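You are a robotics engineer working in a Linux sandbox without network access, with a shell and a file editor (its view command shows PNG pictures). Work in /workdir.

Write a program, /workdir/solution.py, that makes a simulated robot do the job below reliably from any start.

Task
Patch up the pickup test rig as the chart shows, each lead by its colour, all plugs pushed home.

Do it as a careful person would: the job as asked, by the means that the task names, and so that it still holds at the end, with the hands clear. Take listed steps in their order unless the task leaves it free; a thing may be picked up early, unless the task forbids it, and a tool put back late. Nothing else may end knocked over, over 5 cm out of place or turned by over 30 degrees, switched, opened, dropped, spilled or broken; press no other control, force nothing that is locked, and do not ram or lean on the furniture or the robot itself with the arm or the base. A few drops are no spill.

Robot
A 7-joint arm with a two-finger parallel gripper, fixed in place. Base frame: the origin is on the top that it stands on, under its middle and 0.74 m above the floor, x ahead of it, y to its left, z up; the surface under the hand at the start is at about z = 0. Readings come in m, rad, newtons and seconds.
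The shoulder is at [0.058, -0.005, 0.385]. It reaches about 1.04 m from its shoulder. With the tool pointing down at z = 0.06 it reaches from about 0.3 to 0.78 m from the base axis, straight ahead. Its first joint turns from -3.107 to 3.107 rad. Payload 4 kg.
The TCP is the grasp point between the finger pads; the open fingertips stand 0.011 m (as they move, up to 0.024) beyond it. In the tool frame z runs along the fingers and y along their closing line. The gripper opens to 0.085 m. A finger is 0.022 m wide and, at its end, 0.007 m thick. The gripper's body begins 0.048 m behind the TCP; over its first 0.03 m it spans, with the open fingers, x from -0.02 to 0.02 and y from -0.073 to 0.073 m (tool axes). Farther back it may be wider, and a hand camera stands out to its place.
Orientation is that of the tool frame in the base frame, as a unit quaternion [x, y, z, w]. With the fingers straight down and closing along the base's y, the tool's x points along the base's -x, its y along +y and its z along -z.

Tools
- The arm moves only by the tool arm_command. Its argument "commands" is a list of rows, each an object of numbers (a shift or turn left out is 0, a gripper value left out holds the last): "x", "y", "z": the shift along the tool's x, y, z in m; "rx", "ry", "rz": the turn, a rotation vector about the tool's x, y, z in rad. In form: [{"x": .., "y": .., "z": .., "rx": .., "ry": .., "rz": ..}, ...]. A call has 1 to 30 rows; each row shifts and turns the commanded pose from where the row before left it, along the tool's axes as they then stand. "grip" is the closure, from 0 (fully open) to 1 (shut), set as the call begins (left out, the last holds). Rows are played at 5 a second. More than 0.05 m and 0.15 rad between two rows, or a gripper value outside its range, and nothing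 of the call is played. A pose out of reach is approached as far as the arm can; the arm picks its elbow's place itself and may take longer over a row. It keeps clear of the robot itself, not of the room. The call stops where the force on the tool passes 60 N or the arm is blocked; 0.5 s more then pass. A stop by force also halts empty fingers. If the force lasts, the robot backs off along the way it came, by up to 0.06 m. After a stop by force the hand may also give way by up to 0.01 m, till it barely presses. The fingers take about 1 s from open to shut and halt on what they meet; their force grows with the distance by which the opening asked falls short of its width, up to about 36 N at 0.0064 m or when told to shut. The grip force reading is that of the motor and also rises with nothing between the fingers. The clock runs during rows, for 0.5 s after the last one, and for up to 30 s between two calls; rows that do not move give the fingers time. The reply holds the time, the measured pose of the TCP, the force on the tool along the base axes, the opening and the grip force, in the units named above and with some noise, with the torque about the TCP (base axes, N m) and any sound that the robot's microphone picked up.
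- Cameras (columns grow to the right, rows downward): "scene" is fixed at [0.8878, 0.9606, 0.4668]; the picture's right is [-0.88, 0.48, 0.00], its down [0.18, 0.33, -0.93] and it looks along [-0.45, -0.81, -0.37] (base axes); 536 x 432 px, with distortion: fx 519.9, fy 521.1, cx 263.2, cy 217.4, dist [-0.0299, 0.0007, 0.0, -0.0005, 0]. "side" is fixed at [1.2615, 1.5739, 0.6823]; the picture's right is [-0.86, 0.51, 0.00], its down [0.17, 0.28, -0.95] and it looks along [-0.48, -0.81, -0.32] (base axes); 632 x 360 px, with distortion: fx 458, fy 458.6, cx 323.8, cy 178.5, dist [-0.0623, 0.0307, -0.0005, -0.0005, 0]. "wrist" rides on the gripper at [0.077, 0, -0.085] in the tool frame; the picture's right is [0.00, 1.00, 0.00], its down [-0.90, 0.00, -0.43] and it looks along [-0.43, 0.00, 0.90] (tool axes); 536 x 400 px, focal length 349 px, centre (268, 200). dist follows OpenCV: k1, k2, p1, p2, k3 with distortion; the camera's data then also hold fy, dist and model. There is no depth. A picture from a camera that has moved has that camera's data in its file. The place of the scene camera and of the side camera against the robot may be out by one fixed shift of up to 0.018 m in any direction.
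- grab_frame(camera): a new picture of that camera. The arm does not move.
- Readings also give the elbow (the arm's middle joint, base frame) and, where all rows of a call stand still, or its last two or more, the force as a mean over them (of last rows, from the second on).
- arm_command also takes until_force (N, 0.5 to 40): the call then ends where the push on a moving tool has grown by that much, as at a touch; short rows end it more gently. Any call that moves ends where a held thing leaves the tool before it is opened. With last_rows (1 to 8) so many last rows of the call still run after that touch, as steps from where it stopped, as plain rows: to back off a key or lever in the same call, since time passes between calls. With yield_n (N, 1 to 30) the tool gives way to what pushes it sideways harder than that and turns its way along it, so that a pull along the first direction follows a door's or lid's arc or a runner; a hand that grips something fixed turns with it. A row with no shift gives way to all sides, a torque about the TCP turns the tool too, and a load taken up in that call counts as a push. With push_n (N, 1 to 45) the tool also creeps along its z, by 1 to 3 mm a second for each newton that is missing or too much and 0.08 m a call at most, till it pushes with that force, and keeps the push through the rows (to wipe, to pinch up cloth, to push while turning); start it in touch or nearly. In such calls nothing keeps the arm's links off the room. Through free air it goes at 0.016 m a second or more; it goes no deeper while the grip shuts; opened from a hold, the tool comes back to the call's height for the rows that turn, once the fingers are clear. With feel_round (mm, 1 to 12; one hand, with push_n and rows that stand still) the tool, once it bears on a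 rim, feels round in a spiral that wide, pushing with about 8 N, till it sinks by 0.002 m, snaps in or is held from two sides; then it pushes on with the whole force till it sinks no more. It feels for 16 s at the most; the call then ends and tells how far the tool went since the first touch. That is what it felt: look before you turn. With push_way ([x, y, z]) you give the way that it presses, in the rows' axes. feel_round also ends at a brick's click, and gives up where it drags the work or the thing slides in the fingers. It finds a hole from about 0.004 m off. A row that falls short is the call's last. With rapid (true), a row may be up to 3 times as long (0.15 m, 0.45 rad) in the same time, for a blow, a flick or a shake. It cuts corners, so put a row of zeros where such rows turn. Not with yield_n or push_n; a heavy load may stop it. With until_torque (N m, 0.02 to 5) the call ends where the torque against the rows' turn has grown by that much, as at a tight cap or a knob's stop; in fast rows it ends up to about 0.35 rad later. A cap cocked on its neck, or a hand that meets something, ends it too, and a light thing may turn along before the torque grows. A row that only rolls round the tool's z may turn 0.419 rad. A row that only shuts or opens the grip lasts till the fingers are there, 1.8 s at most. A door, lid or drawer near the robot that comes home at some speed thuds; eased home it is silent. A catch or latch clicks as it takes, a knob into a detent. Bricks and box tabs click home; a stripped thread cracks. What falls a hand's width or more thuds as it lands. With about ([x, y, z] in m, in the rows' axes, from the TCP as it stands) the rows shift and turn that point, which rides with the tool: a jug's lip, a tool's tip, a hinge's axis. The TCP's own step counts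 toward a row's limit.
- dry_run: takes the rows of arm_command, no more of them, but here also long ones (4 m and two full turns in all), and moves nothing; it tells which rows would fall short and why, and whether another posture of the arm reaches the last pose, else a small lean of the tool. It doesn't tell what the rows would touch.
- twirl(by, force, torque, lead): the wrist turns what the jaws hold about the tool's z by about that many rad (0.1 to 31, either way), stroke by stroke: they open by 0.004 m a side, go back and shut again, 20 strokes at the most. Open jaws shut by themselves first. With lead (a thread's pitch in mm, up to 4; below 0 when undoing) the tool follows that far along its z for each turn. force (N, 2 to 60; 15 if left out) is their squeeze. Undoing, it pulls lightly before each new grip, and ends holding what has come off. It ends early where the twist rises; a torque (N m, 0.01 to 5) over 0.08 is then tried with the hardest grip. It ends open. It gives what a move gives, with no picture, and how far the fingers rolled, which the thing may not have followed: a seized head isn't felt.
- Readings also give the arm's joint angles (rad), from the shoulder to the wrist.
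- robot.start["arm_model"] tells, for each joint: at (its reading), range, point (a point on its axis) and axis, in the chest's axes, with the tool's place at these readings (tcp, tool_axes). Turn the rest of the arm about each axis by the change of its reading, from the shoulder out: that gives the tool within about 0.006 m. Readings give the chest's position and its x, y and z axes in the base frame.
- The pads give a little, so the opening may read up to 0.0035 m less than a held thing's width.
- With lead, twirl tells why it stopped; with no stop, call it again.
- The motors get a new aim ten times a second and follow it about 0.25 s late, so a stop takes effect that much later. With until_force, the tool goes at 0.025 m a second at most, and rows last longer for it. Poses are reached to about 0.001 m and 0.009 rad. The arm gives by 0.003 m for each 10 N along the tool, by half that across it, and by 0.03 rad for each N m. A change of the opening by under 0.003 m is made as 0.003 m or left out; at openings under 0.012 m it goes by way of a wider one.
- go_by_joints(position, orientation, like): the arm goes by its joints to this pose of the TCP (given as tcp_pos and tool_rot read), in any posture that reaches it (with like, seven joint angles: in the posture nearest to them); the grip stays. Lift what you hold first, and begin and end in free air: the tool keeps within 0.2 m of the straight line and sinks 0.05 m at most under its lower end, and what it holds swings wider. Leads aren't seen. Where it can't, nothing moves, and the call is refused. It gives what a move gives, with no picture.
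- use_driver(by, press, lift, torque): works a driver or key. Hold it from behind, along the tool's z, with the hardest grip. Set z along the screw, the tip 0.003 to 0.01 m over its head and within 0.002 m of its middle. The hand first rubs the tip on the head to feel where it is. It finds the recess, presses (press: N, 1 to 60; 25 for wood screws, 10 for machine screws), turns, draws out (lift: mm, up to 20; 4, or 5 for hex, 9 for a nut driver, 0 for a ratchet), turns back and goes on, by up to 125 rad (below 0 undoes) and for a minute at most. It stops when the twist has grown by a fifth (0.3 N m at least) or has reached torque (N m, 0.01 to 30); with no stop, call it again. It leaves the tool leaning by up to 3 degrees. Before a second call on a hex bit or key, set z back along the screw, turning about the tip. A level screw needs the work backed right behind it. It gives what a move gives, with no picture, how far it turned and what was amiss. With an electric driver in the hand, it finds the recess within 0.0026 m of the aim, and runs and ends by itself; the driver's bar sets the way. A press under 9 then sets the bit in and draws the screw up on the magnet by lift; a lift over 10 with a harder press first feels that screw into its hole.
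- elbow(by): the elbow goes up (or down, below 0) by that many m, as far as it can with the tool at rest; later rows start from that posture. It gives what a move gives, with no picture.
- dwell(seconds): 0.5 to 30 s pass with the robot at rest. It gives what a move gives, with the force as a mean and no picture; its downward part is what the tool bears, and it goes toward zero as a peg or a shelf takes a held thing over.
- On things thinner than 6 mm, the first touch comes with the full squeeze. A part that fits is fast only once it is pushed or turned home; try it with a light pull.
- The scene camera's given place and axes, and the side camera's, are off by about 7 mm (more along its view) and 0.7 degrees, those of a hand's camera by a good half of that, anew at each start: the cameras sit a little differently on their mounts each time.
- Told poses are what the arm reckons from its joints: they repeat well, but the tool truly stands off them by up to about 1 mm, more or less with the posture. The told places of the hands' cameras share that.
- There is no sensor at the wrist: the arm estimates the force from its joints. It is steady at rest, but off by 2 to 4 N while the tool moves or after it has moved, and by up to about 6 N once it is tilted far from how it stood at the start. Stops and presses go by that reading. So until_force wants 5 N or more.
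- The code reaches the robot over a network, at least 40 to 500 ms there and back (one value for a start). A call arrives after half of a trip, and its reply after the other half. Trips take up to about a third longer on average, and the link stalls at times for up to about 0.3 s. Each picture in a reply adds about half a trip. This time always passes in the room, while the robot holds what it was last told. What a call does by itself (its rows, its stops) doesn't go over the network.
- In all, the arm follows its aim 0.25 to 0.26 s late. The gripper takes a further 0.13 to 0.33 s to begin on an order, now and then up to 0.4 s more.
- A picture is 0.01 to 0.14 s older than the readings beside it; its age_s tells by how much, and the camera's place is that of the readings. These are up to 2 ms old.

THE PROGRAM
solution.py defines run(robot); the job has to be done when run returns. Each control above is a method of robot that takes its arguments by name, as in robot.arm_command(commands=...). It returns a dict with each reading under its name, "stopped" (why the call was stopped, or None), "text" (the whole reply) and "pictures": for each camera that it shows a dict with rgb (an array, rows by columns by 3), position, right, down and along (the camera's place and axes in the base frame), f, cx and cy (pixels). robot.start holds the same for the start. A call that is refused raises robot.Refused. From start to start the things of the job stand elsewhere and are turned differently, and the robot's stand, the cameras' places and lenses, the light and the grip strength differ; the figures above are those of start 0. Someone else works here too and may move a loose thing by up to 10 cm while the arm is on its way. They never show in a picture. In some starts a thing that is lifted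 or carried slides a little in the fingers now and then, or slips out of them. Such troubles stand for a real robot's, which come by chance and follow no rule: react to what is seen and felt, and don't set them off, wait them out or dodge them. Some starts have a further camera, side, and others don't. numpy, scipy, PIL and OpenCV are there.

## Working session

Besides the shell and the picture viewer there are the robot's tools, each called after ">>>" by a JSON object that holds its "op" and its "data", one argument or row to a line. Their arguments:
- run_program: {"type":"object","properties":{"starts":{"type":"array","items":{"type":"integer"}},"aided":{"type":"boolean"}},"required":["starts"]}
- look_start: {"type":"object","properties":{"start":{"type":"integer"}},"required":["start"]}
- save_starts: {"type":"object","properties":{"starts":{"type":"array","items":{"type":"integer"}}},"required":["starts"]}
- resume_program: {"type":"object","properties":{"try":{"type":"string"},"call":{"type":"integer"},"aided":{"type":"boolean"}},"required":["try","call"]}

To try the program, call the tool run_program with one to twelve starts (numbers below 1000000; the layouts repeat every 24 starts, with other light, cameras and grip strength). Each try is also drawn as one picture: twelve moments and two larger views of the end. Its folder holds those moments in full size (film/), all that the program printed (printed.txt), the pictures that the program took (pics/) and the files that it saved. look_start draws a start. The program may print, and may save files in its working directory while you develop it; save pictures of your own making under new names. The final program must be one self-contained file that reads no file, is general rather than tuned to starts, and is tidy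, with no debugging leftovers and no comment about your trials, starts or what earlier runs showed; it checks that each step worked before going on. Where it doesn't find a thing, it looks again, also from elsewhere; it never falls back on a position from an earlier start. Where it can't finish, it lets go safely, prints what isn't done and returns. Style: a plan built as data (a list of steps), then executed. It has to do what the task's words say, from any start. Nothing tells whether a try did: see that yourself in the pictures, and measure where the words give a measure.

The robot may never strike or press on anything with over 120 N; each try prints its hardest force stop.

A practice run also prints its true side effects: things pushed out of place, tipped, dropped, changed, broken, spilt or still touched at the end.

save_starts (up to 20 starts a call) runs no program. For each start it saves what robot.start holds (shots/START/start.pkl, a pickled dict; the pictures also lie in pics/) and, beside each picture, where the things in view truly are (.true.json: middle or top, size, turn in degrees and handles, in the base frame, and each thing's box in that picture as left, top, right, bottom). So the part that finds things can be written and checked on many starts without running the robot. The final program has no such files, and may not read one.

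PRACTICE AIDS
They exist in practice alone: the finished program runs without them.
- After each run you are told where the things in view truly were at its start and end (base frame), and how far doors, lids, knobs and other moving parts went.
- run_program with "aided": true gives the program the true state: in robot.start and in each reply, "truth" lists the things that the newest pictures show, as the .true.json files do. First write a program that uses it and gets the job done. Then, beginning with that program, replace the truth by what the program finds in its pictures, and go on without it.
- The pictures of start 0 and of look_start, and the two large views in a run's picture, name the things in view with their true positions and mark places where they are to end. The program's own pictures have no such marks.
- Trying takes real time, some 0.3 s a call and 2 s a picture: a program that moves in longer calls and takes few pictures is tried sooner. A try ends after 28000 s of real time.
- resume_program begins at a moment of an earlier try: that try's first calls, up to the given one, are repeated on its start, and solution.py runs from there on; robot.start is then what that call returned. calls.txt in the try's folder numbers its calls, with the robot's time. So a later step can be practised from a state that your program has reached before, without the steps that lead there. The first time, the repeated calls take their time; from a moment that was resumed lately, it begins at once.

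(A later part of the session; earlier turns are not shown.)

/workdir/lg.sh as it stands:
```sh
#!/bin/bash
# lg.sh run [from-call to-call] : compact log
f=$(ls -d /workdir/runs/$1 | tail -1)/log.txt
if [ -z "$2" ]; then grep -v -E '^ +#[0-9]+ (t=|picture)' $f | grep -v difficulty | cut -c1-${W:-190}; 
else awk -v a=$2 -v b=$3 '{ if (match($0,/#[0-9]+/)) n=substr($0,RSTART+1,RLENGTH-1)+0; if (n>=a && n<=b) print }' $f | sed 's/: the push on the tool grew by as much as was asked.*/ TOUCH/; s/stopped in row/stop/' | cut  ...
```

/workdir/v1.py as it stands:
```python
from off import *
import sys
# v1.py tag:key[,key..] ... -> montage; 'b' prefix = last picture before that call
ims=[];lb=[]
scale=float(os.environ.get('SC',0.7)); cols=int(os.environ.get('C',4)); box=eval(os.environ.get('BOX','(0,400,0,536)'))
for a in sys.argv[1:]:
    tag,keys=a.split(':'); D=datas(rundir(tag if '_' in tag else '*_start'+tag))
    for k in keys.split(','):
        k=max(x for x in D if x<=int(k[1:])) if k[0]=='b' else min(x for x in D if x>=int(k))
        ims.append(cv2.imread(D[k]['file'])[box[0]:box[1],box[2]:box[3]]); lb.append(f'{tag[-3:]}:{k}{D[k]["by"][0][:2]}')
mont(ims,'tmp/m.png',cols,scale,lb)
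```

View /workdir/tmp/m.png

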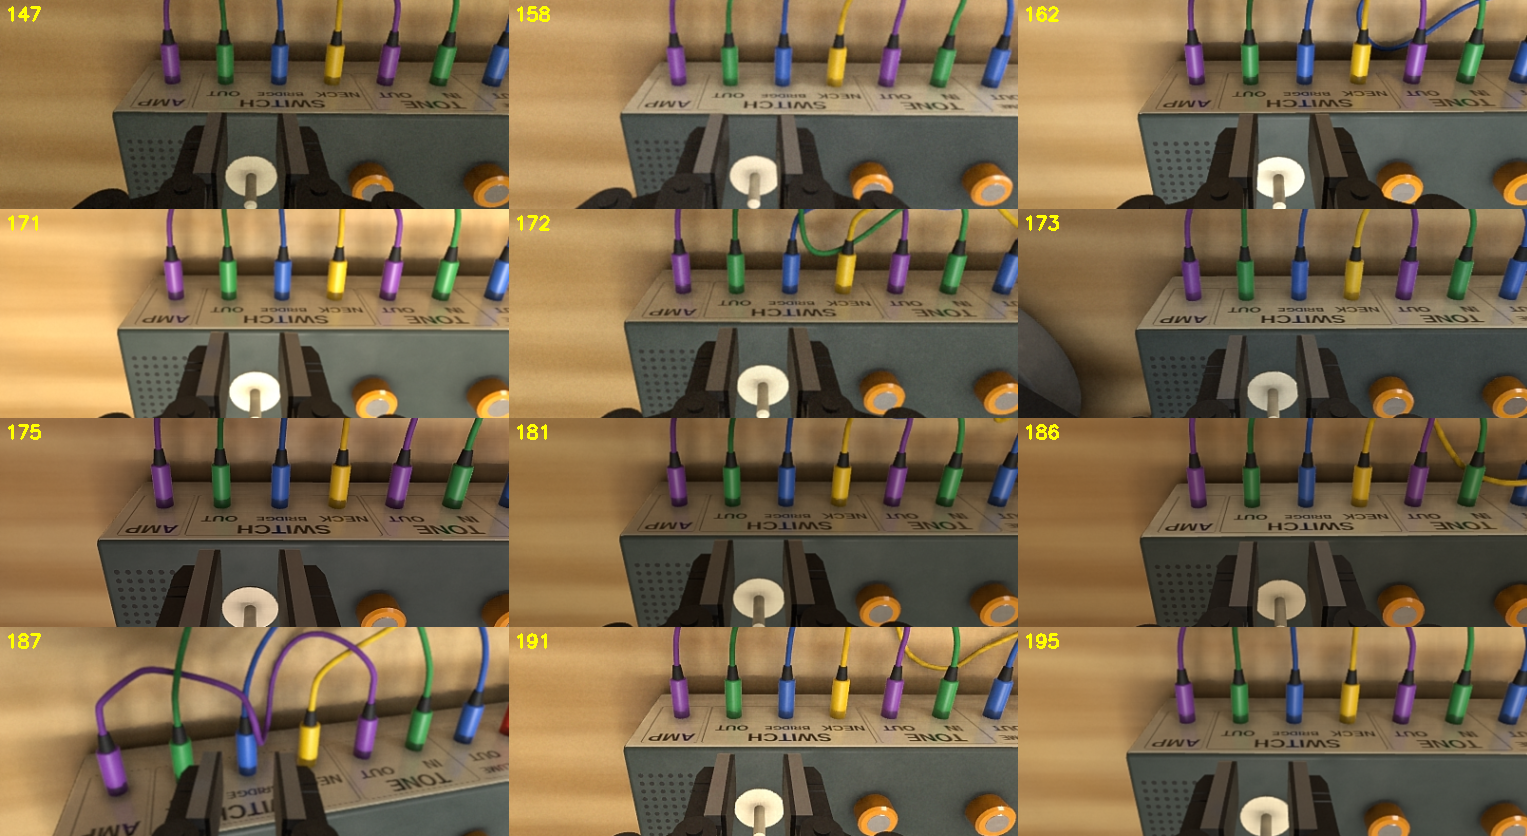

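```bash
cd /workdir && ls && wc -l src/*.py && W=200 ./lg.sh '026*172' 255 375 | cut -c1-200 | tail -130
```

```text
__pycache__
base.py
brief.py
brief.sh
build.sh
e1.py
e2.py
e3.py
e4.py
e5.py
e6.py
e7.py
ends.py
geo.py
lg.sh
mc.py
mkres.py
mont.py
off.py
pics
rigc.py
rigs.pkl
runs
shots
show.py
sol.py
sol_old.py
sol_v4.py
solution.py
src
src_v2
src_v3
src_v4
src_v5
src_v6
src_v7
start0
sub.py
t1.py
t10.py
t11.py
t12.py
t13.py
t14.py
t15.py
t16.py
t17.py
t18.py
t19.py
t2.py
t20.py
t21.py
t22.py
t23.py
t24.py
t25.py
t26.py
t27.py
t28.py
t29.py
t3.py
t30.py
t31.py
t32.py
t33.py
t34.py
t35.py
t36.py
t37.py
t38.py
t39.py
t4.py
t40.py
t41.py
t42.py
t43.py
t44.py
t45.py
t5.py
t6.py
t7.py
t8.py
t9.py
takes.py
tmp
v1.py
    74 src/dev.py
   289 src/p1.py
   584 src/p2.py
   519 src/p3.py
   666 src/p4.py
    15 src/x1.py
    17 src/x2.py
    22 src/x3.py
     7 src/x4.py
    11 src/x5.py
    13 src/xr.py
  2217 total
    #269 t=660 n=0 adz=[0.108, -0.0336, 0.3807] F=[-1.1, 0.7, 0.4] w=0.0192 q=[-1.2, 0.2, -1.1, 1.8, 0.2, 1.2, 1.9]  
    #270 t=663 n=0 adz=[0.315, 0.1125, 0.3847] F=[-1.0, -0.2, -0.7] w=0.0192 q=[-2.1, 0.3, -1.3, 1.8, 0.3, 1.3, 2.6]  
    #271 REFUSED go_by_joints it found no way there; nothing moved [ 0.177 -0.187  0.384] [-1.27 -0.18 -0.2   2.08 -0.04  1.23  3.04]
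    #272 t=666 n=0 adz=[0.1105, -0.0342, 0.4013] F=[-1.6, -1.7, 0.7] w=0.0192 q=[-1.2, 0.2, -1.2, 1.8, 0.2, 1.3, 1.9]  
    #273 t=669 n=0 adz=[-0.1396, 0.0057, 0.4195] F=[0.3, -0.9, 0.3] w=0.0192 q=[-0.4, 0.2, -1.1, 1.7, 0.2, 1.4, 1.2]  
    #274 t=672 n=0 adz=[-0.2877, 0.2143, 0.4401] F=[-0.6, -0.9, 0.1] w=0.0192 q=[0.4, 0.1, -1.1, 1.7, 0.1, 1.4, 0.5]  
    #275 t=676 n=0 adz=[-0.1409, 0.0081, 0.4362] F=[-1.8, 1.0, 0.9] w=0.0192 q=[-0.5, 0.2, -1.2, 1.7, 0.2, 1.4, 1.2]  
    #276 t=679 n=0 adz=[0.1078, -0.034, 0.4366] F=[-1.5, 0.9, 1.3] w=0.0192 q=[-1.3, 0.3, -1.3, 1.7, 0.2, 1.4, 1.9]  
    #277 t=682 n=0 adz=[0.3148, 0.1123, 0.4398] F=[-0.8, 0.2, 0.3] w=0.0192 q=[-2.2, 0.3, -1.5, 1.7, 0.3, 1.4, 2.6]  
    #278 REFUSED go_by_joints it found no way there; nothing moved [ 0.177 -0.187  0.384] [-1.27 -0.18 -0.2   2.08 -0.04  1.23  3.04]
    #279 t=686 n=0 adz=[0.2649, 0.0965, 0.3851] F=[-0.9, -1.2, -0.8] w=0.0192 q=[-1.1, 0.1, -0.4, 1.8, 0.2, 1.3, 2.6]  
    #280 t=689 n=0 adz=[0.221, 0.0907, 0.3851] F=[-0.9, -0.3, 0.8] w=0.0192 q=[-0.1, -0.1, 0.6, 2.0, 0.1, 1.2, 2.7]  
    #281 picture ['scan', 'search']
    #282 t=694 n=0 adz=[-0.1055, 0.1818, 0.3661] F=[-1.0, 0.3, 0.6] w=0.0192 q=[0.5, -0.3, 0.1, 2.3, -0.3, 1.2, 1.6]  
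    #283 picture ['scan', 'search']
    #284 t=698 n=0 adz=[-0.2505, 0.1229, 0.2149] F=[-1.3, -0.1, 0.6] w=0.0192 q=[1.0, 0.4, -0.0, 2.2, 0.0, 0.6, 2.1]  
    #285 picture ['scan', 'search']
    #286 t=704 n=0 adz=[-0.3961, 0.2257, 0.2144] F=[-0.5, -1.0, -0.3] w=0.0192 q=[1.3, 0.5, -0.2, 1.8, 0.1, 0.8, 0.8]  
    #287 picture ['scan', 'search']
    #288 t=708 n=0 adz=[-0.1633, 0.0103, 0.2251] F=[-0.1, 1.8, 1.6] w=0.0192 q=[0.6, 0.4, -0.1, 2.0, 0.1, 0.8, 0.6]  
    #289 t=711 n=0 adz=[0.0869, 0.0479, 0.2365] F=[-1.6, 1.0, 0.8] w=0.0192 q=[-0.0, 0.3, 0.0, 2.2, 0.1, 0.9, 0.4]  
    #290 picture ['scan', 'search']
  = search  True
    #291 t=713 n=1 adz=[0.0866, 0.0481, 0.2363] F=[-1.6, 1.1, 0.9] w=0.0252 q=[-0.0, 0.3, 0.0, 2.2, 0.1, 0.9, 0.4]  
    #292 t=721 n=0 adz=[0.0306, 0.1091, 0.1896] F=[-0.6, 0.7, 0.6] w=0.0252 q=[-0.8, 0.6, -0.5, 2.3, -0.0, 0.8, 2.5]  
    #293 t=723 n=0 adz=[0.0307, 0.1094, 0.0779] F=[-1.2, 1.8, 0.1] w=0.0252 q=[-0.7, 0.9, -0.4, 2.3, 0.1, 0.4, 2.5]  
    #294 picture ['close_in', 'plug_in']
  > search (red)
    #295 t=725 n=0 adz=[0.0303, 0.1097, 0.1103] F=[-1.8, 1.0, -1.0] w=0.0252 q=[-0.7, 0.8, -0.4, 2.3, 0.1, 0.5, 2.5]  
    #296 t=727 n=0 adz=[0.0685, 0.0756, 0.2558] F=[-2.5, 0.2, -0.4] w=0.0252 q=[-1.0, 0.4, -0.9, 2.2, 0.3, 1.0, 2.6]  
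    #297 picture ['scan', 'search']
    #298 t=730 n=0 adz=[0.0312, -0.0051, 0.2557] F=[-0.8, -0.2, 1.0] w=0.0252 q=[-0.7, 0.8, -1.3, 2.0, 0.7, 1.4, 2.6]  
    #299 picture ['scan', 'search']
    #300 t=736 n=0 adz=[-0.2501, 0.2036, 0.3851] F=[-2.1, 0.1, 1.3] w=0.0252 q=[0.1, 0.1, -1.3, 1.9, 0.1, 1.2, 1.8]  
    #301 picture ['scan', 'search']
    #302 t=741 n=0 adz=[-0.3051, 0.1018, 0.3654] F=[-1.7, 0.2, -0.4] w=0.0252 q=[0.7, 0.1, -0.1, 1.9, -0.3, 1.0, 1.2]  
    #303 picture ['scan', 'search']
    #304 t=747 n=0 adz=[-0.0504, 0.1232, 0.3853] F=[-0.3, 0.1, 0.5] w=0.0252 q=[0.8, -0.3, 0.2, 2.2, 0.1, 1.3, 2.5]  
    #305 picture ['scan', 'search']
    #306 t=751 n=0 adz=[0.0279, 0.0521, 0.3628] F=[-3.0, -0.3, -0.3] w=0.0252 q=[-0.1, 0.2, -0.6, 1.9, 0.4, 1.5, 2.6]  
    #307 t=754 n=0 adz=[0.1503, -0.0081, 0.3656] F=[-1.8, -1.3, -0.3] w=0.0252 q=[-1.1, 0.8, -1.5, 1.7, 0.6, 1.7, 2.6]  
    #308 picture ['scan', 'search']
    #309 picture ['scan', 'search']
    #310 t=760 n=0 adz=[-0.1049, 0.0383, 0.2498] F=[-1.4, -1.1, -0.4] w=0.0252 q=[-0.0, 0.6, -0.8, 1.9, 0.3, 1.2, 2.4]  
    #311 t=764 n=0 adz=[-0.2499, 0.1231, 0.2151] F=[-1.6, -0.4, -0.4] w=0.0252 q=[1.0, 0.3, -0.0, 2.2, 0.0, 0.6, 2.1]  
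    #312 picture ['scan', 'search']
    #313 t=770 n=0 adz=[-0.3956, 0.2259, 0.2147] F=[-1.4, -0.7, -0.4] w=0.0252 q=[1.3, 0.5, -0.2, 1.8, 0.1, 0.8, 0.8]  
    #314 picture ['scan', 'search']
    #315 t=774 n=0 adz=[-0.1636, 0.0103, 0.2249] F=[-1.7, 0.3, 1.3] w=0.0252 q=[0.6, 0.4, -0.1, 2.0, 0.1, 0.8, 0.6]  
    #316 t=776 n=0 adz=[0.0863, 0.0483, 0.2363] F=[-1.3, 0.7, 0.3] w=0.0252 q=[-0.0, 0.3, 0.0, 2.2, 0.1, 0.9, 0.4]  
    #317 picture ['scan', 'search']
  = search  True
    #318 t=785 n=0 adz=[0.0274, 0.1115, 0.1903] F=[-1.2, 0.7, -0.5] w=0.0252 q=[-0.8, 0.6, -0.6, 2.3, 0.0, 0.8, 2.5]  
    #319 t=787 n=0 adz=[0.0272, 0.1115, 0.0784] F=[-1.9, -0.1, -0.3] w=0.0252 q=[-0.7, 0.9, -0.4, 2.3, 0.2, 0.4, 2.5]  
    #320 picture ['close_in', 'plug_in']
  > search (red)
    #321 t=789 n=0 adz=[0.0275, 0.1111, 0.1101] F=[-1.2, -0.3, -1.3] w=0.0252 q=[-0.7, 0.8, -0.4, 2.4, 0.1, 0.5, 2.5]  
    #322 t=792 n=0 adz=[0.0681, 0.075, 0.2563] F=[-0.5, 1.2, -0.7] w=0.0252 q=[-1.0, 0.4, -1.0, 2.2, 0.3, 1.0, 2.6]  
    #323 picture ['scan', 'search']
    #324 t=795 n=0 adz=[0.0314, -0.0056, 0.256] F=[-1.7, -0.2, 0.7] w=0.0252 q=[-0.7, 0.8, -1.3, 2.0, 0.7, 1.4, 2.6]  
    #325 picture ['scan', 'search']
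    #326 t=800 n=0 adz=[-0.2504, 0.2037, 0.3849] F=[-0.8, -0.4, -1.2] w=0.0252 q=[0.1, 0.1, -1.3, 1.9, 0.1, 1.2, 1.7]  
    #327 picture ['scan', 'search']
    #328 t=805 n=0 adz=[-0.3054, 0.1015, 0.3658] F=[-2.4, 1.2, -0.1] w=0.0252 q=[0.8, 0.1, -0.1, 1.9, -0.3, 1.0, 1.3]  
    #329 picture ['scan', 'search']
    #330 t=811 n=0 adz=[-0.05, 0.1229, 0.3845] F=[-1.5, 0.4, 1.5] w=0.0252 q=[0.8, -0.3, 0.3, 2.2, 0.1, 1.3, 2.5]  
    #331 picture ['scan', 'search']
    #332 t=815 n=0 adz=[0.0277, 0.0524, 0.3625] F=[-1.4, -0.4, 0.8] w=0.0252 q=[-0.1, 0.2, -0.6, 1.9, 0.4, 1.5, 2.6]  
    #333 t=818 n=0 adz=[0.1503, -0.0081, 0.3656] F=[-1.9, 0.7, 1.1] w=0.0252 q=[-1.1, 0.8, -1.6, 1.7, 0.7, 1.7, 2.6]  
    #334 picture ['scan', 'search']
    #335 picture ['scan', 'search']
    #336 t=824 n=0 adz=[-0.1049, 0.0387, 0.2494] F=[-1.7, -0.4, 1.6] w=0.0252 q=[-0.0, 0.6, -0.8, 1.9, 0.3, 1.2, 2.4]  
    #337 t=828 n=0 adz=[-0.25, 0.1231, 0.2148] F=[0.0, -0.2, 0.1] w=0.0252 q=[1.0, 0.4, -0.0, 2.2, 0.0, 0.6, 2.1]  
    #338 picture ['scan', 'search']
    #339 t=834 n=0 adz=[-0.3956, 0.226, 0.2149] F=[-0.8, 0.0, 0.1] w=0.0252 q=[1.3, 0.5, -0.2, 1.8, 0.1, 0.8, 0.8]  
    #340 picture ['scan', 'search']
    #341 t=838 n=0 adz=[-0.1625, 0.0101, 0.2251] F=[-1.1, 0.6, 0.2] w=0.0252 q=[0.6, 0.4, -0.1, 2.0, 0.1, 0.8, 0.6]  
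    #342 t=840 n=0 adz=[0.087, 0.0483, 0.2364] F=[-1.0, 1.1, 0.4] w=0.0252 q=[-0.0, 0.3, 0.0, 2.2, 0.1, 0.9, 0.4]  
    #343 picture ['scan', 'search']
  = search  True
    #344 t=849 n=0 adz=[0.0282, 0.1108, 0.1892] F=[-1.7, 0.5, 0.9] w=0.0252 q=[-0.8, 0.6, -0.6, 2.3, -0.0, 0.8, 2.5]  
    #345 t=852 n=0 adz=[0.0278, 0.1107, 0.0781] F=[-3.3, 1.1, 1.7] w=0.0252 q=[-0.7, 0.9, -0.4, 2.3, 0.2, 0.4, 2.5]  
    #346 picture ['close_in', 'plug_in']
  > search (red)
    #347 t=854 n=0 adz=[0.0278, 0.1114, 0.1101] F=[-0.6, 0.0, -1.0] w=0.0252 q=[-0.7, 0.8, -0.4, 2.4, 0.1, 0.5, 2.5]  
    #348 t=856 n=0 adz=[0.0686, 0.0758, 0.2562] F=[-2.6, 0.5, -0.7] w=0.0252 q=[-1.0, 0.4, -1.0, 2.2, 0.3, 1.0, 2.6]  
    #349 picture ['scan', 'search']
    #350 t=859 n=0 adz=[0.0309, -0.0048, 0.2555] F=[-2.9, 1.2, 0.2] w=0.0252 q=[-0.7, 0.8, -1.3, 2.0, 0.7, 1.4, 2.6]  
    #351 picture ['scan', 'search']
  = search  True
    #352 t=864 n=0 adz=[0.026, 0.1088, 0.19] F=[-1.7, 0.8, 0.2] w=0.0252 q=[-0.8, 0.6, -0.6, 2.3, 0.0, 0.8, 2.5]  
    #353 t=866 n=0 adz=[0.0253, 0.1096, 0.0783] F=[-1.9, 0.5, -0.3] w=0.0252 q=[-0.7, 0.9, -0.4, 2.3, 0.2, 0.4, 2.5]  
    #354 picture ['close_in', 'plug_in']
 = close_in  G(red at [0.0051, 0.1295, 0.0055] yaw -0.83 tilt -0.44 lean [0.32 0.3 ] op 0.026 hold 0.38 cost 1.48 tip [-0.0253  0.      0.0112]) INDIRECT
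 > take (G(red at [0.0051, 0.1295, 0.0055] yaw -0.83 tilt -0.44 lean [0.32 0.3 ] op 0.026 hold 0.38 cost 1.48 tip [-0.0253  0.      0.0112]) INDIRECT)
    #355 t=869 n=5 adz=[0.0162, 0.1195, 0.039] F=[-1.9, 0.6, 0.6] w=0.0252 q=[-0.5, 1.0, -0.3, 2.4, 0.2, 0.1, 2.4]  
    #356 t=873 n=13 adz=[0.0121, 0.1233, 0.0263] F=[-2.4, 0.3, 1.0] w=0.0252 q=[-0.5, 1.0, -0.3, 2.4, 0.2, 0.1, 2.4] stop 13: the force on the tool changed by as much as was asked; the commanded pose 
  = touch_down ([0.2233, 0.0228, 0.0264, -0.8254, 0.3233, 0.2984]) -0.0001
    #357 t=874 n=1 adz=[0.0116, 0.1231, 0.028] F=[0.0, 1.5, 4.9] w=0.0115 q=[-0.5, 1.0, -0.3, 2.4, 0.2, 0.1, 2.4]  
    #358 t=876 n=7 adz=[0.0312, 0.1064, 0.0805] F=[-2.4, 1.4, -0.8] w=0.0112 q=[-0.6, 0.9, -0.4, 2.4, 0.2, 0.3, 2.4]  
 > put_down ()
    #359 t=881 n=0 adz=[-0.0544, 0.1183, 0.0754] F=[1.7, -4.7, -0.5] w=0.0108 q=[0.2, 0.8, -0.2, 2.4, 0.1, 0.2, 1.1]  
    #360 t=885 n=0 adz=[-0.0984, 0.1341, 0.075] F=[-1.2, 0.0, 0.4] w=0.0000 q=[0.7, 0.8, -0.0, 2.5, -0.3, -0.0, 0.7] the force on the tool passed its limit at 68 N (the readings are from after the sto
    #361 t=887 n=0 adz=[-0.0551, 0.1184, 0.0752] F=[-2.1, 0.3, 0.9] w=0.0000 q=[0.2, 0.8, -0.2, 2.4, 0.1, 0.2, 1.1]  
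 ! put_down the arm was stopped: the force on the tool passed its limit at 68 N (the readings are from after the stop); the commanded pose is now the measured one
! plug_in the arm was stopped: the force on the tool passed its limit at 68 N (the readings are from after the stop); the commanded pose is now the measured one
> recover ()
 > let_go ()
    #362 t=888 n=1 adz=[-0.0553, 0.1184, 0.0753] F=[-2.1, 0.0, 0.7] w=0.0000 q=[0.2, 0.8, -0.2, 2.4, 0.1, 0.2, 1.1]  
    #363 t=890 n=1 adz=[-0.0553, 0.1184, 0.0753] F=[-2.1, 0.2, 0.8] w=0.0199 q=[0.2, 0.8, -0.2, 2.4, 0.1, 0.2, 1.1]  
    #364 t=892 n=6 adz=[-0.0539, 0.1005, 0.1326] F=[-1.5, -1.0, -1.0] w=0.0199 q=[0.1, 0.6, -0.3, 2.4, 0.1, 0.5, 1.1]  
> plug_in (red, 2)
 > close_in (red)
  > search (red)
    #365 t=894 n=0 adz=[-0.0545, 0.101, 0.1901] F=[-1.6, -0.2, 0.1] w=0.0199 q=[0.2, 0.4, -0.1, 2.3, -0.1, 0.7, 1.4]  
    #366 t=897 n=0 adz=[-0.1496, 0.1233, 0.2745] F=[-0.6, -1.2, 0.5] w=0.0199 q=[0.7, 0.1, -0.1, 2.3, 0.0, 0.8, 2.3]  
    #367 picture ['scan', 'search']
  = search  True
    #368 t=900 n=1 adz=[-0.1498, 0.1234, 0.2752] F=[-1.2, -0.9, 0.2] w=0.0260 q=[0.7, 0.1, -0.1, 2.3, 0.0, 0.8, 2.3]  
    #369 t=905 n=0 adz=[-0.1084, 0.1391, 0.1097] F=[-1.8, -0.2, 1.5] w=0.0260 q=[0.9, 0.6, 0.1, 2.4, 0.0, 0.3, 1.0]  
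    #370 t=906 n=0 adz=[-0.1082, 0.1389, 0.0858] F=[-1.5, -0.3, 0.8] w=0.0260 q=[0.9, 0.7, 0.1, 2.4, 0.0, 0.2, 1.0]  
    #371 picture ['close_in', 'plug_in']
 = close_in  G(red at [-0.0898, 0.1479, 0.0055] yaw -1.26 tilt 0.17 lean [-0.21  0.1 ] op 0.026 hold 0.15 cost 2.79 tip [-0.0276  0.      0.0282]) INDIRECT
 > take (G(red at [-0.0898, 0.1479, 0.0055] yaw -1.26 tilt 0.17 lean [-0.21  0.1 ] op 0.026 hold 0.15 cost 2.79 tip [-0.0276  0.      0.0282]) INDIRECT)
    #372 t=909 n=5 adz=[-0.0977, 0.1445, 0.0417] F=[-1.9, -0.3, 0.5] w=0.0260 q=[0.9, 0.9, 0.1, 2.5, 0.0, 0.0, 1.0]  
    #373 t=912 n=13 adz=[-0.0948, 0.1459, 0.0278] F=[-1.4, 0.1, 2.2] w=0.0260 q=[0.9, 0.9, 0.1, 2.5, 0.0, -0.0, 1.0] stop 13: the force on the tool changed by as much as was asked; the commanded pose 
  = touch_down ([0.2004, 0.1298, 0.0284, -1.2408, -0.2115, 0.0975]) -0.0006
    #374 t=914 n=1 adz=[-0.0948, 0.1458, 0.0278] F=[-1.4, 0.4, 1.0] w=0.0108 q=[0.9, 0.9, 0.1, 2.5, 0.0, -0.0, 1.0]  
    #375 t=916 n=7 adz=[-0.1078, 0.1403, 0.0866] F=[-1.8, -0.3, 0.1] w=0.0108 q=[0.9, 0.7, 0.1, 2.4, 0.0, 0.2, 1.0]  
 > put_down ()
```

```bash
cd /workdir && W=200 ./lg.sh '026*172' 170 262 | cut -c1-170 | grep -v REFUSED | tail -110; SC=0.8 C=3 python3 v1.py 172:294,343,351,354,367,371
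```

```text
    #192 t=462 n=19 adz=[-0.1978, 0.0206, 0.062] F=[-2.8, 0.6, -0.6] w=0.0108 q=[0.7, 0.8, -0.0, 2.2, 0.1, 0.2, 2.3] stop 17: the force on the tool changed by as much as 
  = pin_at (0) [0.0008, -0.0093, -0.0001]
 > push_home (0)
    #193 t=465 n=19 adz=[-0.1982, 0.0154, 0.0611] F=[-3.1, 0.5, 0.0] w=0.0108 q=[0.7, 0.8, -0.1, 2.1, 0.1, 0.2, 2.3] stop 15: the force on the tool changed by as much as 
  > let_go ()
    #194 t=466 n=1 adz=[-0.1982, 0.0155, 0.061] F=[-1.5, 1.0, -2.3] w=0.0108 q=[0.7, 0.8, -0.1, 2.2, 0.1, 0.2, 2.3]  
    #195 t=468 n=1 adz=[-0.1986, 0.0151, 0.0615] F=[-1.5, 0.5, 0.7] w=0.0196 q=[0.7, 0.8, -0.0, 2.2, 0.1, 0.2, 2.3]  
    #196 t=470 n=6 adz=[-0.1986, 0.0145, 0.122] F=[-0.5, 0.9, -0.2] w=0.0196 q=[0.6, 0.6, -0.1, 2.1, 0.1, 0.4, 2.3]  
    #197 picture ['push_home', 'plug_in']
  = seat_in (_, 0) -0.0006
> plug_in (white, 2)
 > close_in (white)
  > search (white)
    #198 t=472 n=0 adz=[-0.1981, 0.0144, 0.1902] F=[-1.2, -0.1, -0.3] w=0.0196 q=[0.7, 0.5, 0.0, 2.1, -0.0, 0.6, 2.5]  
    #199 t=477 n=0 adz=[-0.4207, 0.289, 0.2743] F=[-1.1, 0.0, 0.4] w=0.0196 q=[1.3, 0.5, -0.4, 1.7, 0.2, 1.0, 1.0]  
    #200 picture ['scan', 'search']
  = search  True
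    #201 t=480 n=1 adz=[-0.4206, 0.2887, 0.2743] F=[-1.1, -0.1, 0.3] w=0.0256 q=[1.3, 0.5, -0.4, 1.7, 0.2, 1.0, 1.0]  
    #202 t=490 n=0 adz=[-0.3012, 0.2952, 0.1897] F=[-1.5, 1.0, 0.3] w=0.0256 q=[1.2, 0.5, -0.5, 2.2, 0.4, 0.6, -2.4]  
    #203 t=492 n=0 adz=[-0.3015, 0.2953, 0.0836] F=[-1.8, 0.2, 0.2] w=0.0256 q=[1.5, 0.7, -0.1, 2.2, 0.3, 0.2, -2.2]  
    #204 picture ['close_in', 'plug_in']
 = close_in  G(white at [-0.305, 0.302, 0.0055] yaw 2.71 tilt 0.00 lean [ 0. -0.] op 0.026 hold 0.84 cost -0.03 tip [-0.034   0.      0.0185])
 > take (G(white at [-0.305, 0.302, 0.0055] yaw 2.71 tilt 0.00 lean [ 0. -0.] op 0.026 hold 0.84 cost -0.03 tip [-0.034   0.      0.0185]))
    #205 t=495 n=5 adz=[-0.3023, 0.2964, 0.0379] F=[-0.1, 0.9, 1.4] w=0.0256 q=[1.6, 0.9, -0.0, 2.2, 0.3, 0.1, -2.3]  
    #206 t=499 n=13 adz=[-0.3032, 0.2959, 0.0237] F=[-0.1, 1.0, 2.0] w=0.0256 q=[1.6, 0.9, -0.0, 2.2, 0.2, 0.0, -2.3] stop 13: the force on the tool changed by as much as
  = touch_down ([0.0494, 0.3365, 0.024, -3.5743, 0.0, -0.0]) -0.0003
    #207 t=500 n=1 adz=[-0.3031, 0.2959, 0.0242] F=[-0.1, 0.8, 2.7] w=0.0108 q=[1.6, 0.9, -0.0, 2.2, 0.2, 0.0, -2.3]  
    #208 t=502 n=7 adz=[-0.3011, 0.2962, 0.0841] F=[-1.1, 0.8, -1.1] w=0.0108 q=[1.5, 0.7, -0.1, 2.2, 0.2, 0.2, -2.2]  
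    #209 picture ['take', 'plug_in']
  = correct d=[-0.1 -0.5 -0. ] tip=[-33.8  -0.5  18.3] tilt 0.002 -> 0.002
 > swing_to_socket (2)
    #210 t=504 n=0 adz=[-0.3018, 0.2961, 0.1004] F=[-0.5, 1.2, -0.6] w=0.0108 q=[1.5, 0.7, -0.1, 2.2, 0.3, 0.3, -2.3]  
    #211 t=519 n=0 adz=[-0.1267, 0.0589, 0.1799] F=[-0.5, 1.2, 1.3] w=0.0108 q=[0.6, 0.4, -0.1, 2.4, 0.1, 0.4, 2.5]  
    #212 t=521 n=0 adz=[-0.1265, 0.0591, 0.1105] F=[-1.1, 1.0, 1.1] w=0.0108 q=[0.6, 0.6, -0.0, 2.4, 0.1, 0.1, 2.4]  
 = swing_to_socket  (2, [0.3122, 0.1615, 0.0602, 0.003, 0.0, -0.0021])
 > insert (2, [0.3122, 0.1615, 0.0602, 0.003, 0.0, -0.0021])
    #213 t=523 n=6 adz=[-0.1267, 0.0394, 0.0603] F=[-0.5, 1.1, 0.5] w=0.0108 q=[0.6, 0.8, 0.0, 2.4, 0.1, -0.0, 2.4]  
    #214 picture ['insert', 'plug_in']
  = correct d=[-0.1 -0.   0.3] tip=[-34.   -0.5  18.5] tilt 0.002 -> 0.010
    #215 t=524 n=2 adz=[-0.1264, 0.0403, 0.0604] F=[-0.8, 0.4, 0.7] w=0.0108 q=[0.6, 0.8, 0.0, 2.4, 0.1, -0.0, 2.4]  
    #216 t=528 n=19 adz=[-0.1258, 0.0255, 0.0606] F=[-4.0, 1.4, 0.2] w=0.0108 q=[0.5, 0.8, -0.0, 2.3, 0.2, 0.0, 2.4] stop 16: the force on the tool changed by as much as 
  = pin_at (2) [0.0006, -0.0086, 0.0002]
 > push_home (2)
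    #217 t=533 n=19 adz=[-0.126, 0.0153, 0.0598] F=[-2.6, 0.8, -0.2] w=0.0108 q=[0.5, 0.8, -0.0, 2.3, 0.2, 0.1, 2.4] stop 19: the force on the tool changed by as much as 
  > let_go ()
    #218 t=534 n=1 adz=[-0.126, 0.0153, 0.0598] F=[-2.2, 0.8, 0.0] w=0.0108 q=[0.5, 0.8, -0.0, 2.3, 0.2, 0.1, 2.4]  
    #219 t=535 n=1 adz=[-0.126, 0.0154, 0.0597] F=[-1.8, 0.3, -0.2] w=0.0196 q=[0.5, 0.8, -0.0, 2.3, 0.2, 0.1, 2.4]  
    #220 t=537 n=6 adz=[-0.1262, 0.0138, 0.1201] F=[-1.6, 0.6, -0.8] w=0.0196 q=[0.4, 0.6, -0.1, 2.3, 0.2, 0.3, 2.4]  
    #221 picture ['push_home', 'plug_in']
  = seat_in (_, 2) -0.0004
> plug_in (red, 1)
 > close_in (red)
    #222 t=540 n=1 adz=[-0.1261, 0.0139, 0.1198] F=[-1.7, 0.8, -0.8] w=0.0256 q=[0.4, 0.6, -0.1, 2.3, 0.2, 0.3, 2.4]  
    #223 t=542 n=0 adz=[-0.1261, 0.0134, 0.1902] F=[-0.8, 1.7, -0.2] w=0.0256 q=[0.4, 0.4, -0.2, 2.2, 0.1, 0.5, 2.5]  
    #224 t=548 n=0 adz=[0.0443, -0.0002, 0.1891] F=[-0.7, 1.0, 0.4] w=0.0256 q=[-0.2, 0.4, -0.1, 2.3, 0.0, 0.5, 0.9]  
    #225 t=553 n=0 adz=[0.1801, 0.0731, 0.1899] F=[0.1, 1.2, 0.8] w=0.0256 q=[-0.7, 0.3, -0.1, 2.4, -0.1, 0.5, -0.7]  
    #226 t=555 n=0 adz=[0.1796, 0.0727, 0.0847] F=[-0.3, 1.8, 1.0] w=0.0256 q=[-0.7, 0.7, -0.1, 2.4, -0.1, 0.1, -0.7]  
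    #227 picture ['close_in', 'plug_in']
 = close_in  G(red at [0.1683, 0.0734, 0.0055] yaw 1.69 tilt 0.00 lean [ 0. -0.] op 0.026 hold 0.84 cost 0.82 tip [-0.034   0.      0.0185])
 > take (G(red at [0.1683, 0.0734, 0.0055] yaw 1.69 tilt 0.00 lean [ 0. -0.] op 0.026 hold 0.84 cost 0.82 tip [-0.034   0.      0.0185]))
    #228 t=560 n=5 adz=[0.1742, 0.0725, 0.0377] F=[-1.4, -0.4, 0.7] w=0.0256 q=[-0.6, 0.9, -0.0, 2.5, -0.1, -0.2, -0.8]  
    #229 t=563 n=13 adz=[0.1747, 0.0728, 0.0237] F=[-0.3, -0.6, 1.7] w=0.0256 q=[-0.6, 0.9, -0.0, 2.5, -0.1, -0.3, -0.8] stop 13: the force on the tool changed by as much
  = touch_down ([0.2743, -0.1399, 0.024, -4.588, 0.0, -0.0]) -0.0003
    #230 t=565 n=1 adz=[0.1746, 0.073, 0.0241] F=[-0.8, -0.1, 1.4] w=0.0108 q=[-0.6, 0.9, -0.0, 2.5, -0.1, -0.3, -0.8]  
    #231 t=567 n=7 adz=[0.1747, 0.072, 0.0842] F=[-0.7, -0.1, -0.4] w=0.0108 q=[-0.6, 0.7, -0.0, 2.5, -0.1, -0.0, -0.8]  
    #232 picture ['take', 'plug_in']
  = correct d=[ 0.4 -0.5  0.9] tip=[-33.5  -0.5  19.1] tilt 0.001 -> 0.023
 > hang ()
    #233 t=572 n=0 adz=[0.2598, 0.0801, 0.4006] F=[-0.7, 0.9, 0.1] w=0.0108 q=[-0.7, 0.0, 0.1, 1.9, -0.0, 1.3, -0.6]  
 > lay_towards_socket ()
    #234 t=574 n=0 adz=[0.2598, 0.0798, 0.4903] F=[-0.7, -0.3, -0.7] w=0.0108 q=[-0.7, -0.0, 0.1, 1.6, 0.0, 1.6, -0.6]  
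    #235 t=578 n=0 adz=[-0.0895, -0.0504, 0.4862] F=[-0.6, 0.2, 0.4] w=0.0108 q=[0.1, 0.1, -0.4, 1.5, 0.1, 1.6, 0.4]  
    #236 t=582 n=0 adz=[-0.3744, 0.2626, 0.4894] F=[0.5, 1.1, 0.5] w=0.0108 q=[1.0, 0.3, -0.8, 1.3, 0.2, 1.6, 1.4]  
    #237 t=584 n=0 adz=[-0.3744, 0.2622, 0.3997] F=[-0.8, 0.2, 1.5] w=0.0108 q=[1.0, 0.3, -0.7, 1.6, 0.2, 1.3, 1.4]  
    #238 t=585 n=0 adz=[-0.3747, 0.2623, 0.3346] F=[0.0, 0.0, 0.8] w=0.0108 q=[1.1, 0.4, -0.6, 1.7, 0.2, 1.1, 1.4]  
    #239 t=587 n=0 adz=[-0.307, 0.1944, 0.3207] F=[-2.7, 1.0, -0.2] w=0.0108 q=[1.0, 0.2, -0.4, 1.9, 0.1, 1.0, 1.7]  
    #240 t=589 n=0 adz=[-0.2459, 0.1347, 0.2745] F=[-1.6, 1.1, 1.4] w=0.0108 q=[1.1, 0.2, -0.0, 2.1, 0.0, 0.8, 2.1]  
    #241 t=590 n=0 adz=[-0.1955, 0.0878, 0.2024] F=[-1.2, 0.7, 0.5] w=0.0108 q=[0.9, 0.3, 0.0, 2.3, 0.0, 0.5, 2.3]  
    #242 t=592 n=0 adz=[-0.1625, 0.0599, 0.1104] F=[-0.9, 1.1, 0.2] w=0.0108 q=[0.7, 0.6, 0.0, 2.4, 0.1, 0.2, 2.3]  
  = lay (_) 0
 = lay_towards_socket  (1, [0.3121, 0.1975, 0.0604, 0.003, 0.0001, -0.023])
 > insert (1, [0.3121, 0.1975, 0.0604, 0.003, 0.0001, -0.023])
    #243 t=594 n=6 adz=[-0.1625, 0.0396, 0.0601] F=[-0.4, 0.8, 0.3] w=0.0108 q=[0.7, 0.8, 0.0, 2.3, 0.1, 0.0, 2.3]  
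    #244 picture ['insert', 'plug_in']
  = correct d=[ 0.2 -0.  -0.6] tip=[-33.3  -0.5  18.5] tilt 0.023 -> 0.005
    #245 t=596 n=2 adz=[-0.1625, 0.0386, 0.0605] F=[-1.1, 0.2, 0.5] w=0.0108 q=[0.7, 0.8, -0.0, 2.3, 0.1, 0.1, 2.3]  
    #246 t=600 n=19 adz=[-0.1619, 0.0246, 0.0607] F=[-2.1, 0.0, 0.5] w=0.0108 q=[0.6, 0.8, -0.0, 2.3, 0.2, 0.1, 2.4] stop 17: the force on the tool changed by as much as 
  = pin_at (1) [0.0006, -0.0087, 0.0001]
 > push_home (1)
    #247 t=605 n=19 adz=[-0.162, 0.0155, 0.0596] F=[-2.2, 0.2, 1.0] w=0.0108 q=[0.6, 0.8, -0.1, 2.2, 0.2, 0.2, 2.4] stop 18: the force on the tool changed by as much as w
  > let_go ()
    #248 t=606 n=1 adz=[-0.162, 0.0155, 0.0596] F=[-1.8, 0.4, 1.1] w=0.0108 q=[0.6, 0.8, -0.1, 2.2, 0.2, 0.2, 2.4]  
    #249 t=607 n=1 adz=[-0.162, 0.0155, 0.0596] F=[-1.2, 0.1, 1.0] w=0.0192 q=[0.6, 0.8, -0.1, 2.2, 0.2, 0.2, 2.4]  
    #250 t=609 n=6 adz=[-0.1626, 0.0137, 0.1196] F=[-1.8, 1.3, 0.6] w=0.0192 q=[0.5, 0.6, -0.1, 2.2, 0.2, 0.4, 2.4]  
    #251 picture ['push_home', 'plug_in']
  = seat_in (_, 1) -0.0001
> plug_in (red, 2)
 > close_in (red)
  > search (red)
    #252 t=611 n=0 adz=[-0.1621, 0.0141, 0.1905] F=[-0.7, 0.1, 0.6] w=0.0192 q=[0.6, 0.4, -0.0, 2.2, 0.0, 0.6, 2.5]  
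    #253 t=618 n=0 adz=[-0.4138, 0.3513, 0.296] F=[-0.8, -0.6, 1.1] w=0.0192 q=[1.4, 0.6, -0.7, 1.5, 0.6, 1.4, 0.5]  
    #254 picture ['scan', 'search']
    #255 t=621 n=0 adz=[-0.4205, 0.3682, 0.2745] F=[-0.5, -0.7, 0.5] w=0.0192 q=[1.3, 0.6, -0.6, 1.6, 0.4, 1.0, 0.7]  
    #256 picture ['scan', 'search']
    #257 t=625 n=0 adz=[-0.3482, 0.2556, 0.3575] F=[-1.7, 0.8, 0.1] w=0.0192 q=[0.7, 0.3, -1.0, 1.8, 0.2, 1.1, 1.2]  
    #258 t=627 n=0 adz=[-0.2504, 0.2027, 0.3845] F=[-1.3, 0.4, 1.3] w=0.0192 q=[0.1, 0.1, -1.2, 1.9, 0.1, 1.2, 1.8]  
    #259 picture ['scan', 'search']
    #260 t=633 n=0 adz=[-0.1208, 0.1288, 0.3843] F=[-0.4, 1.7, 0.9] w=0.0192 q=[0.8, -0.2, -0.0, 2.1, -0.0, 1.2, 2.0]  
    #261 picture ['scan', 'search']
    #262 t=639 n=0 adz=[-0.4793, 0.1703, 0.3844] F=[-2.2, -0.5, -0.4] w=0.0192 q=[1.3, 0.5, -0.1, 1.2, 0.0, 1.4, 0.6]  
```

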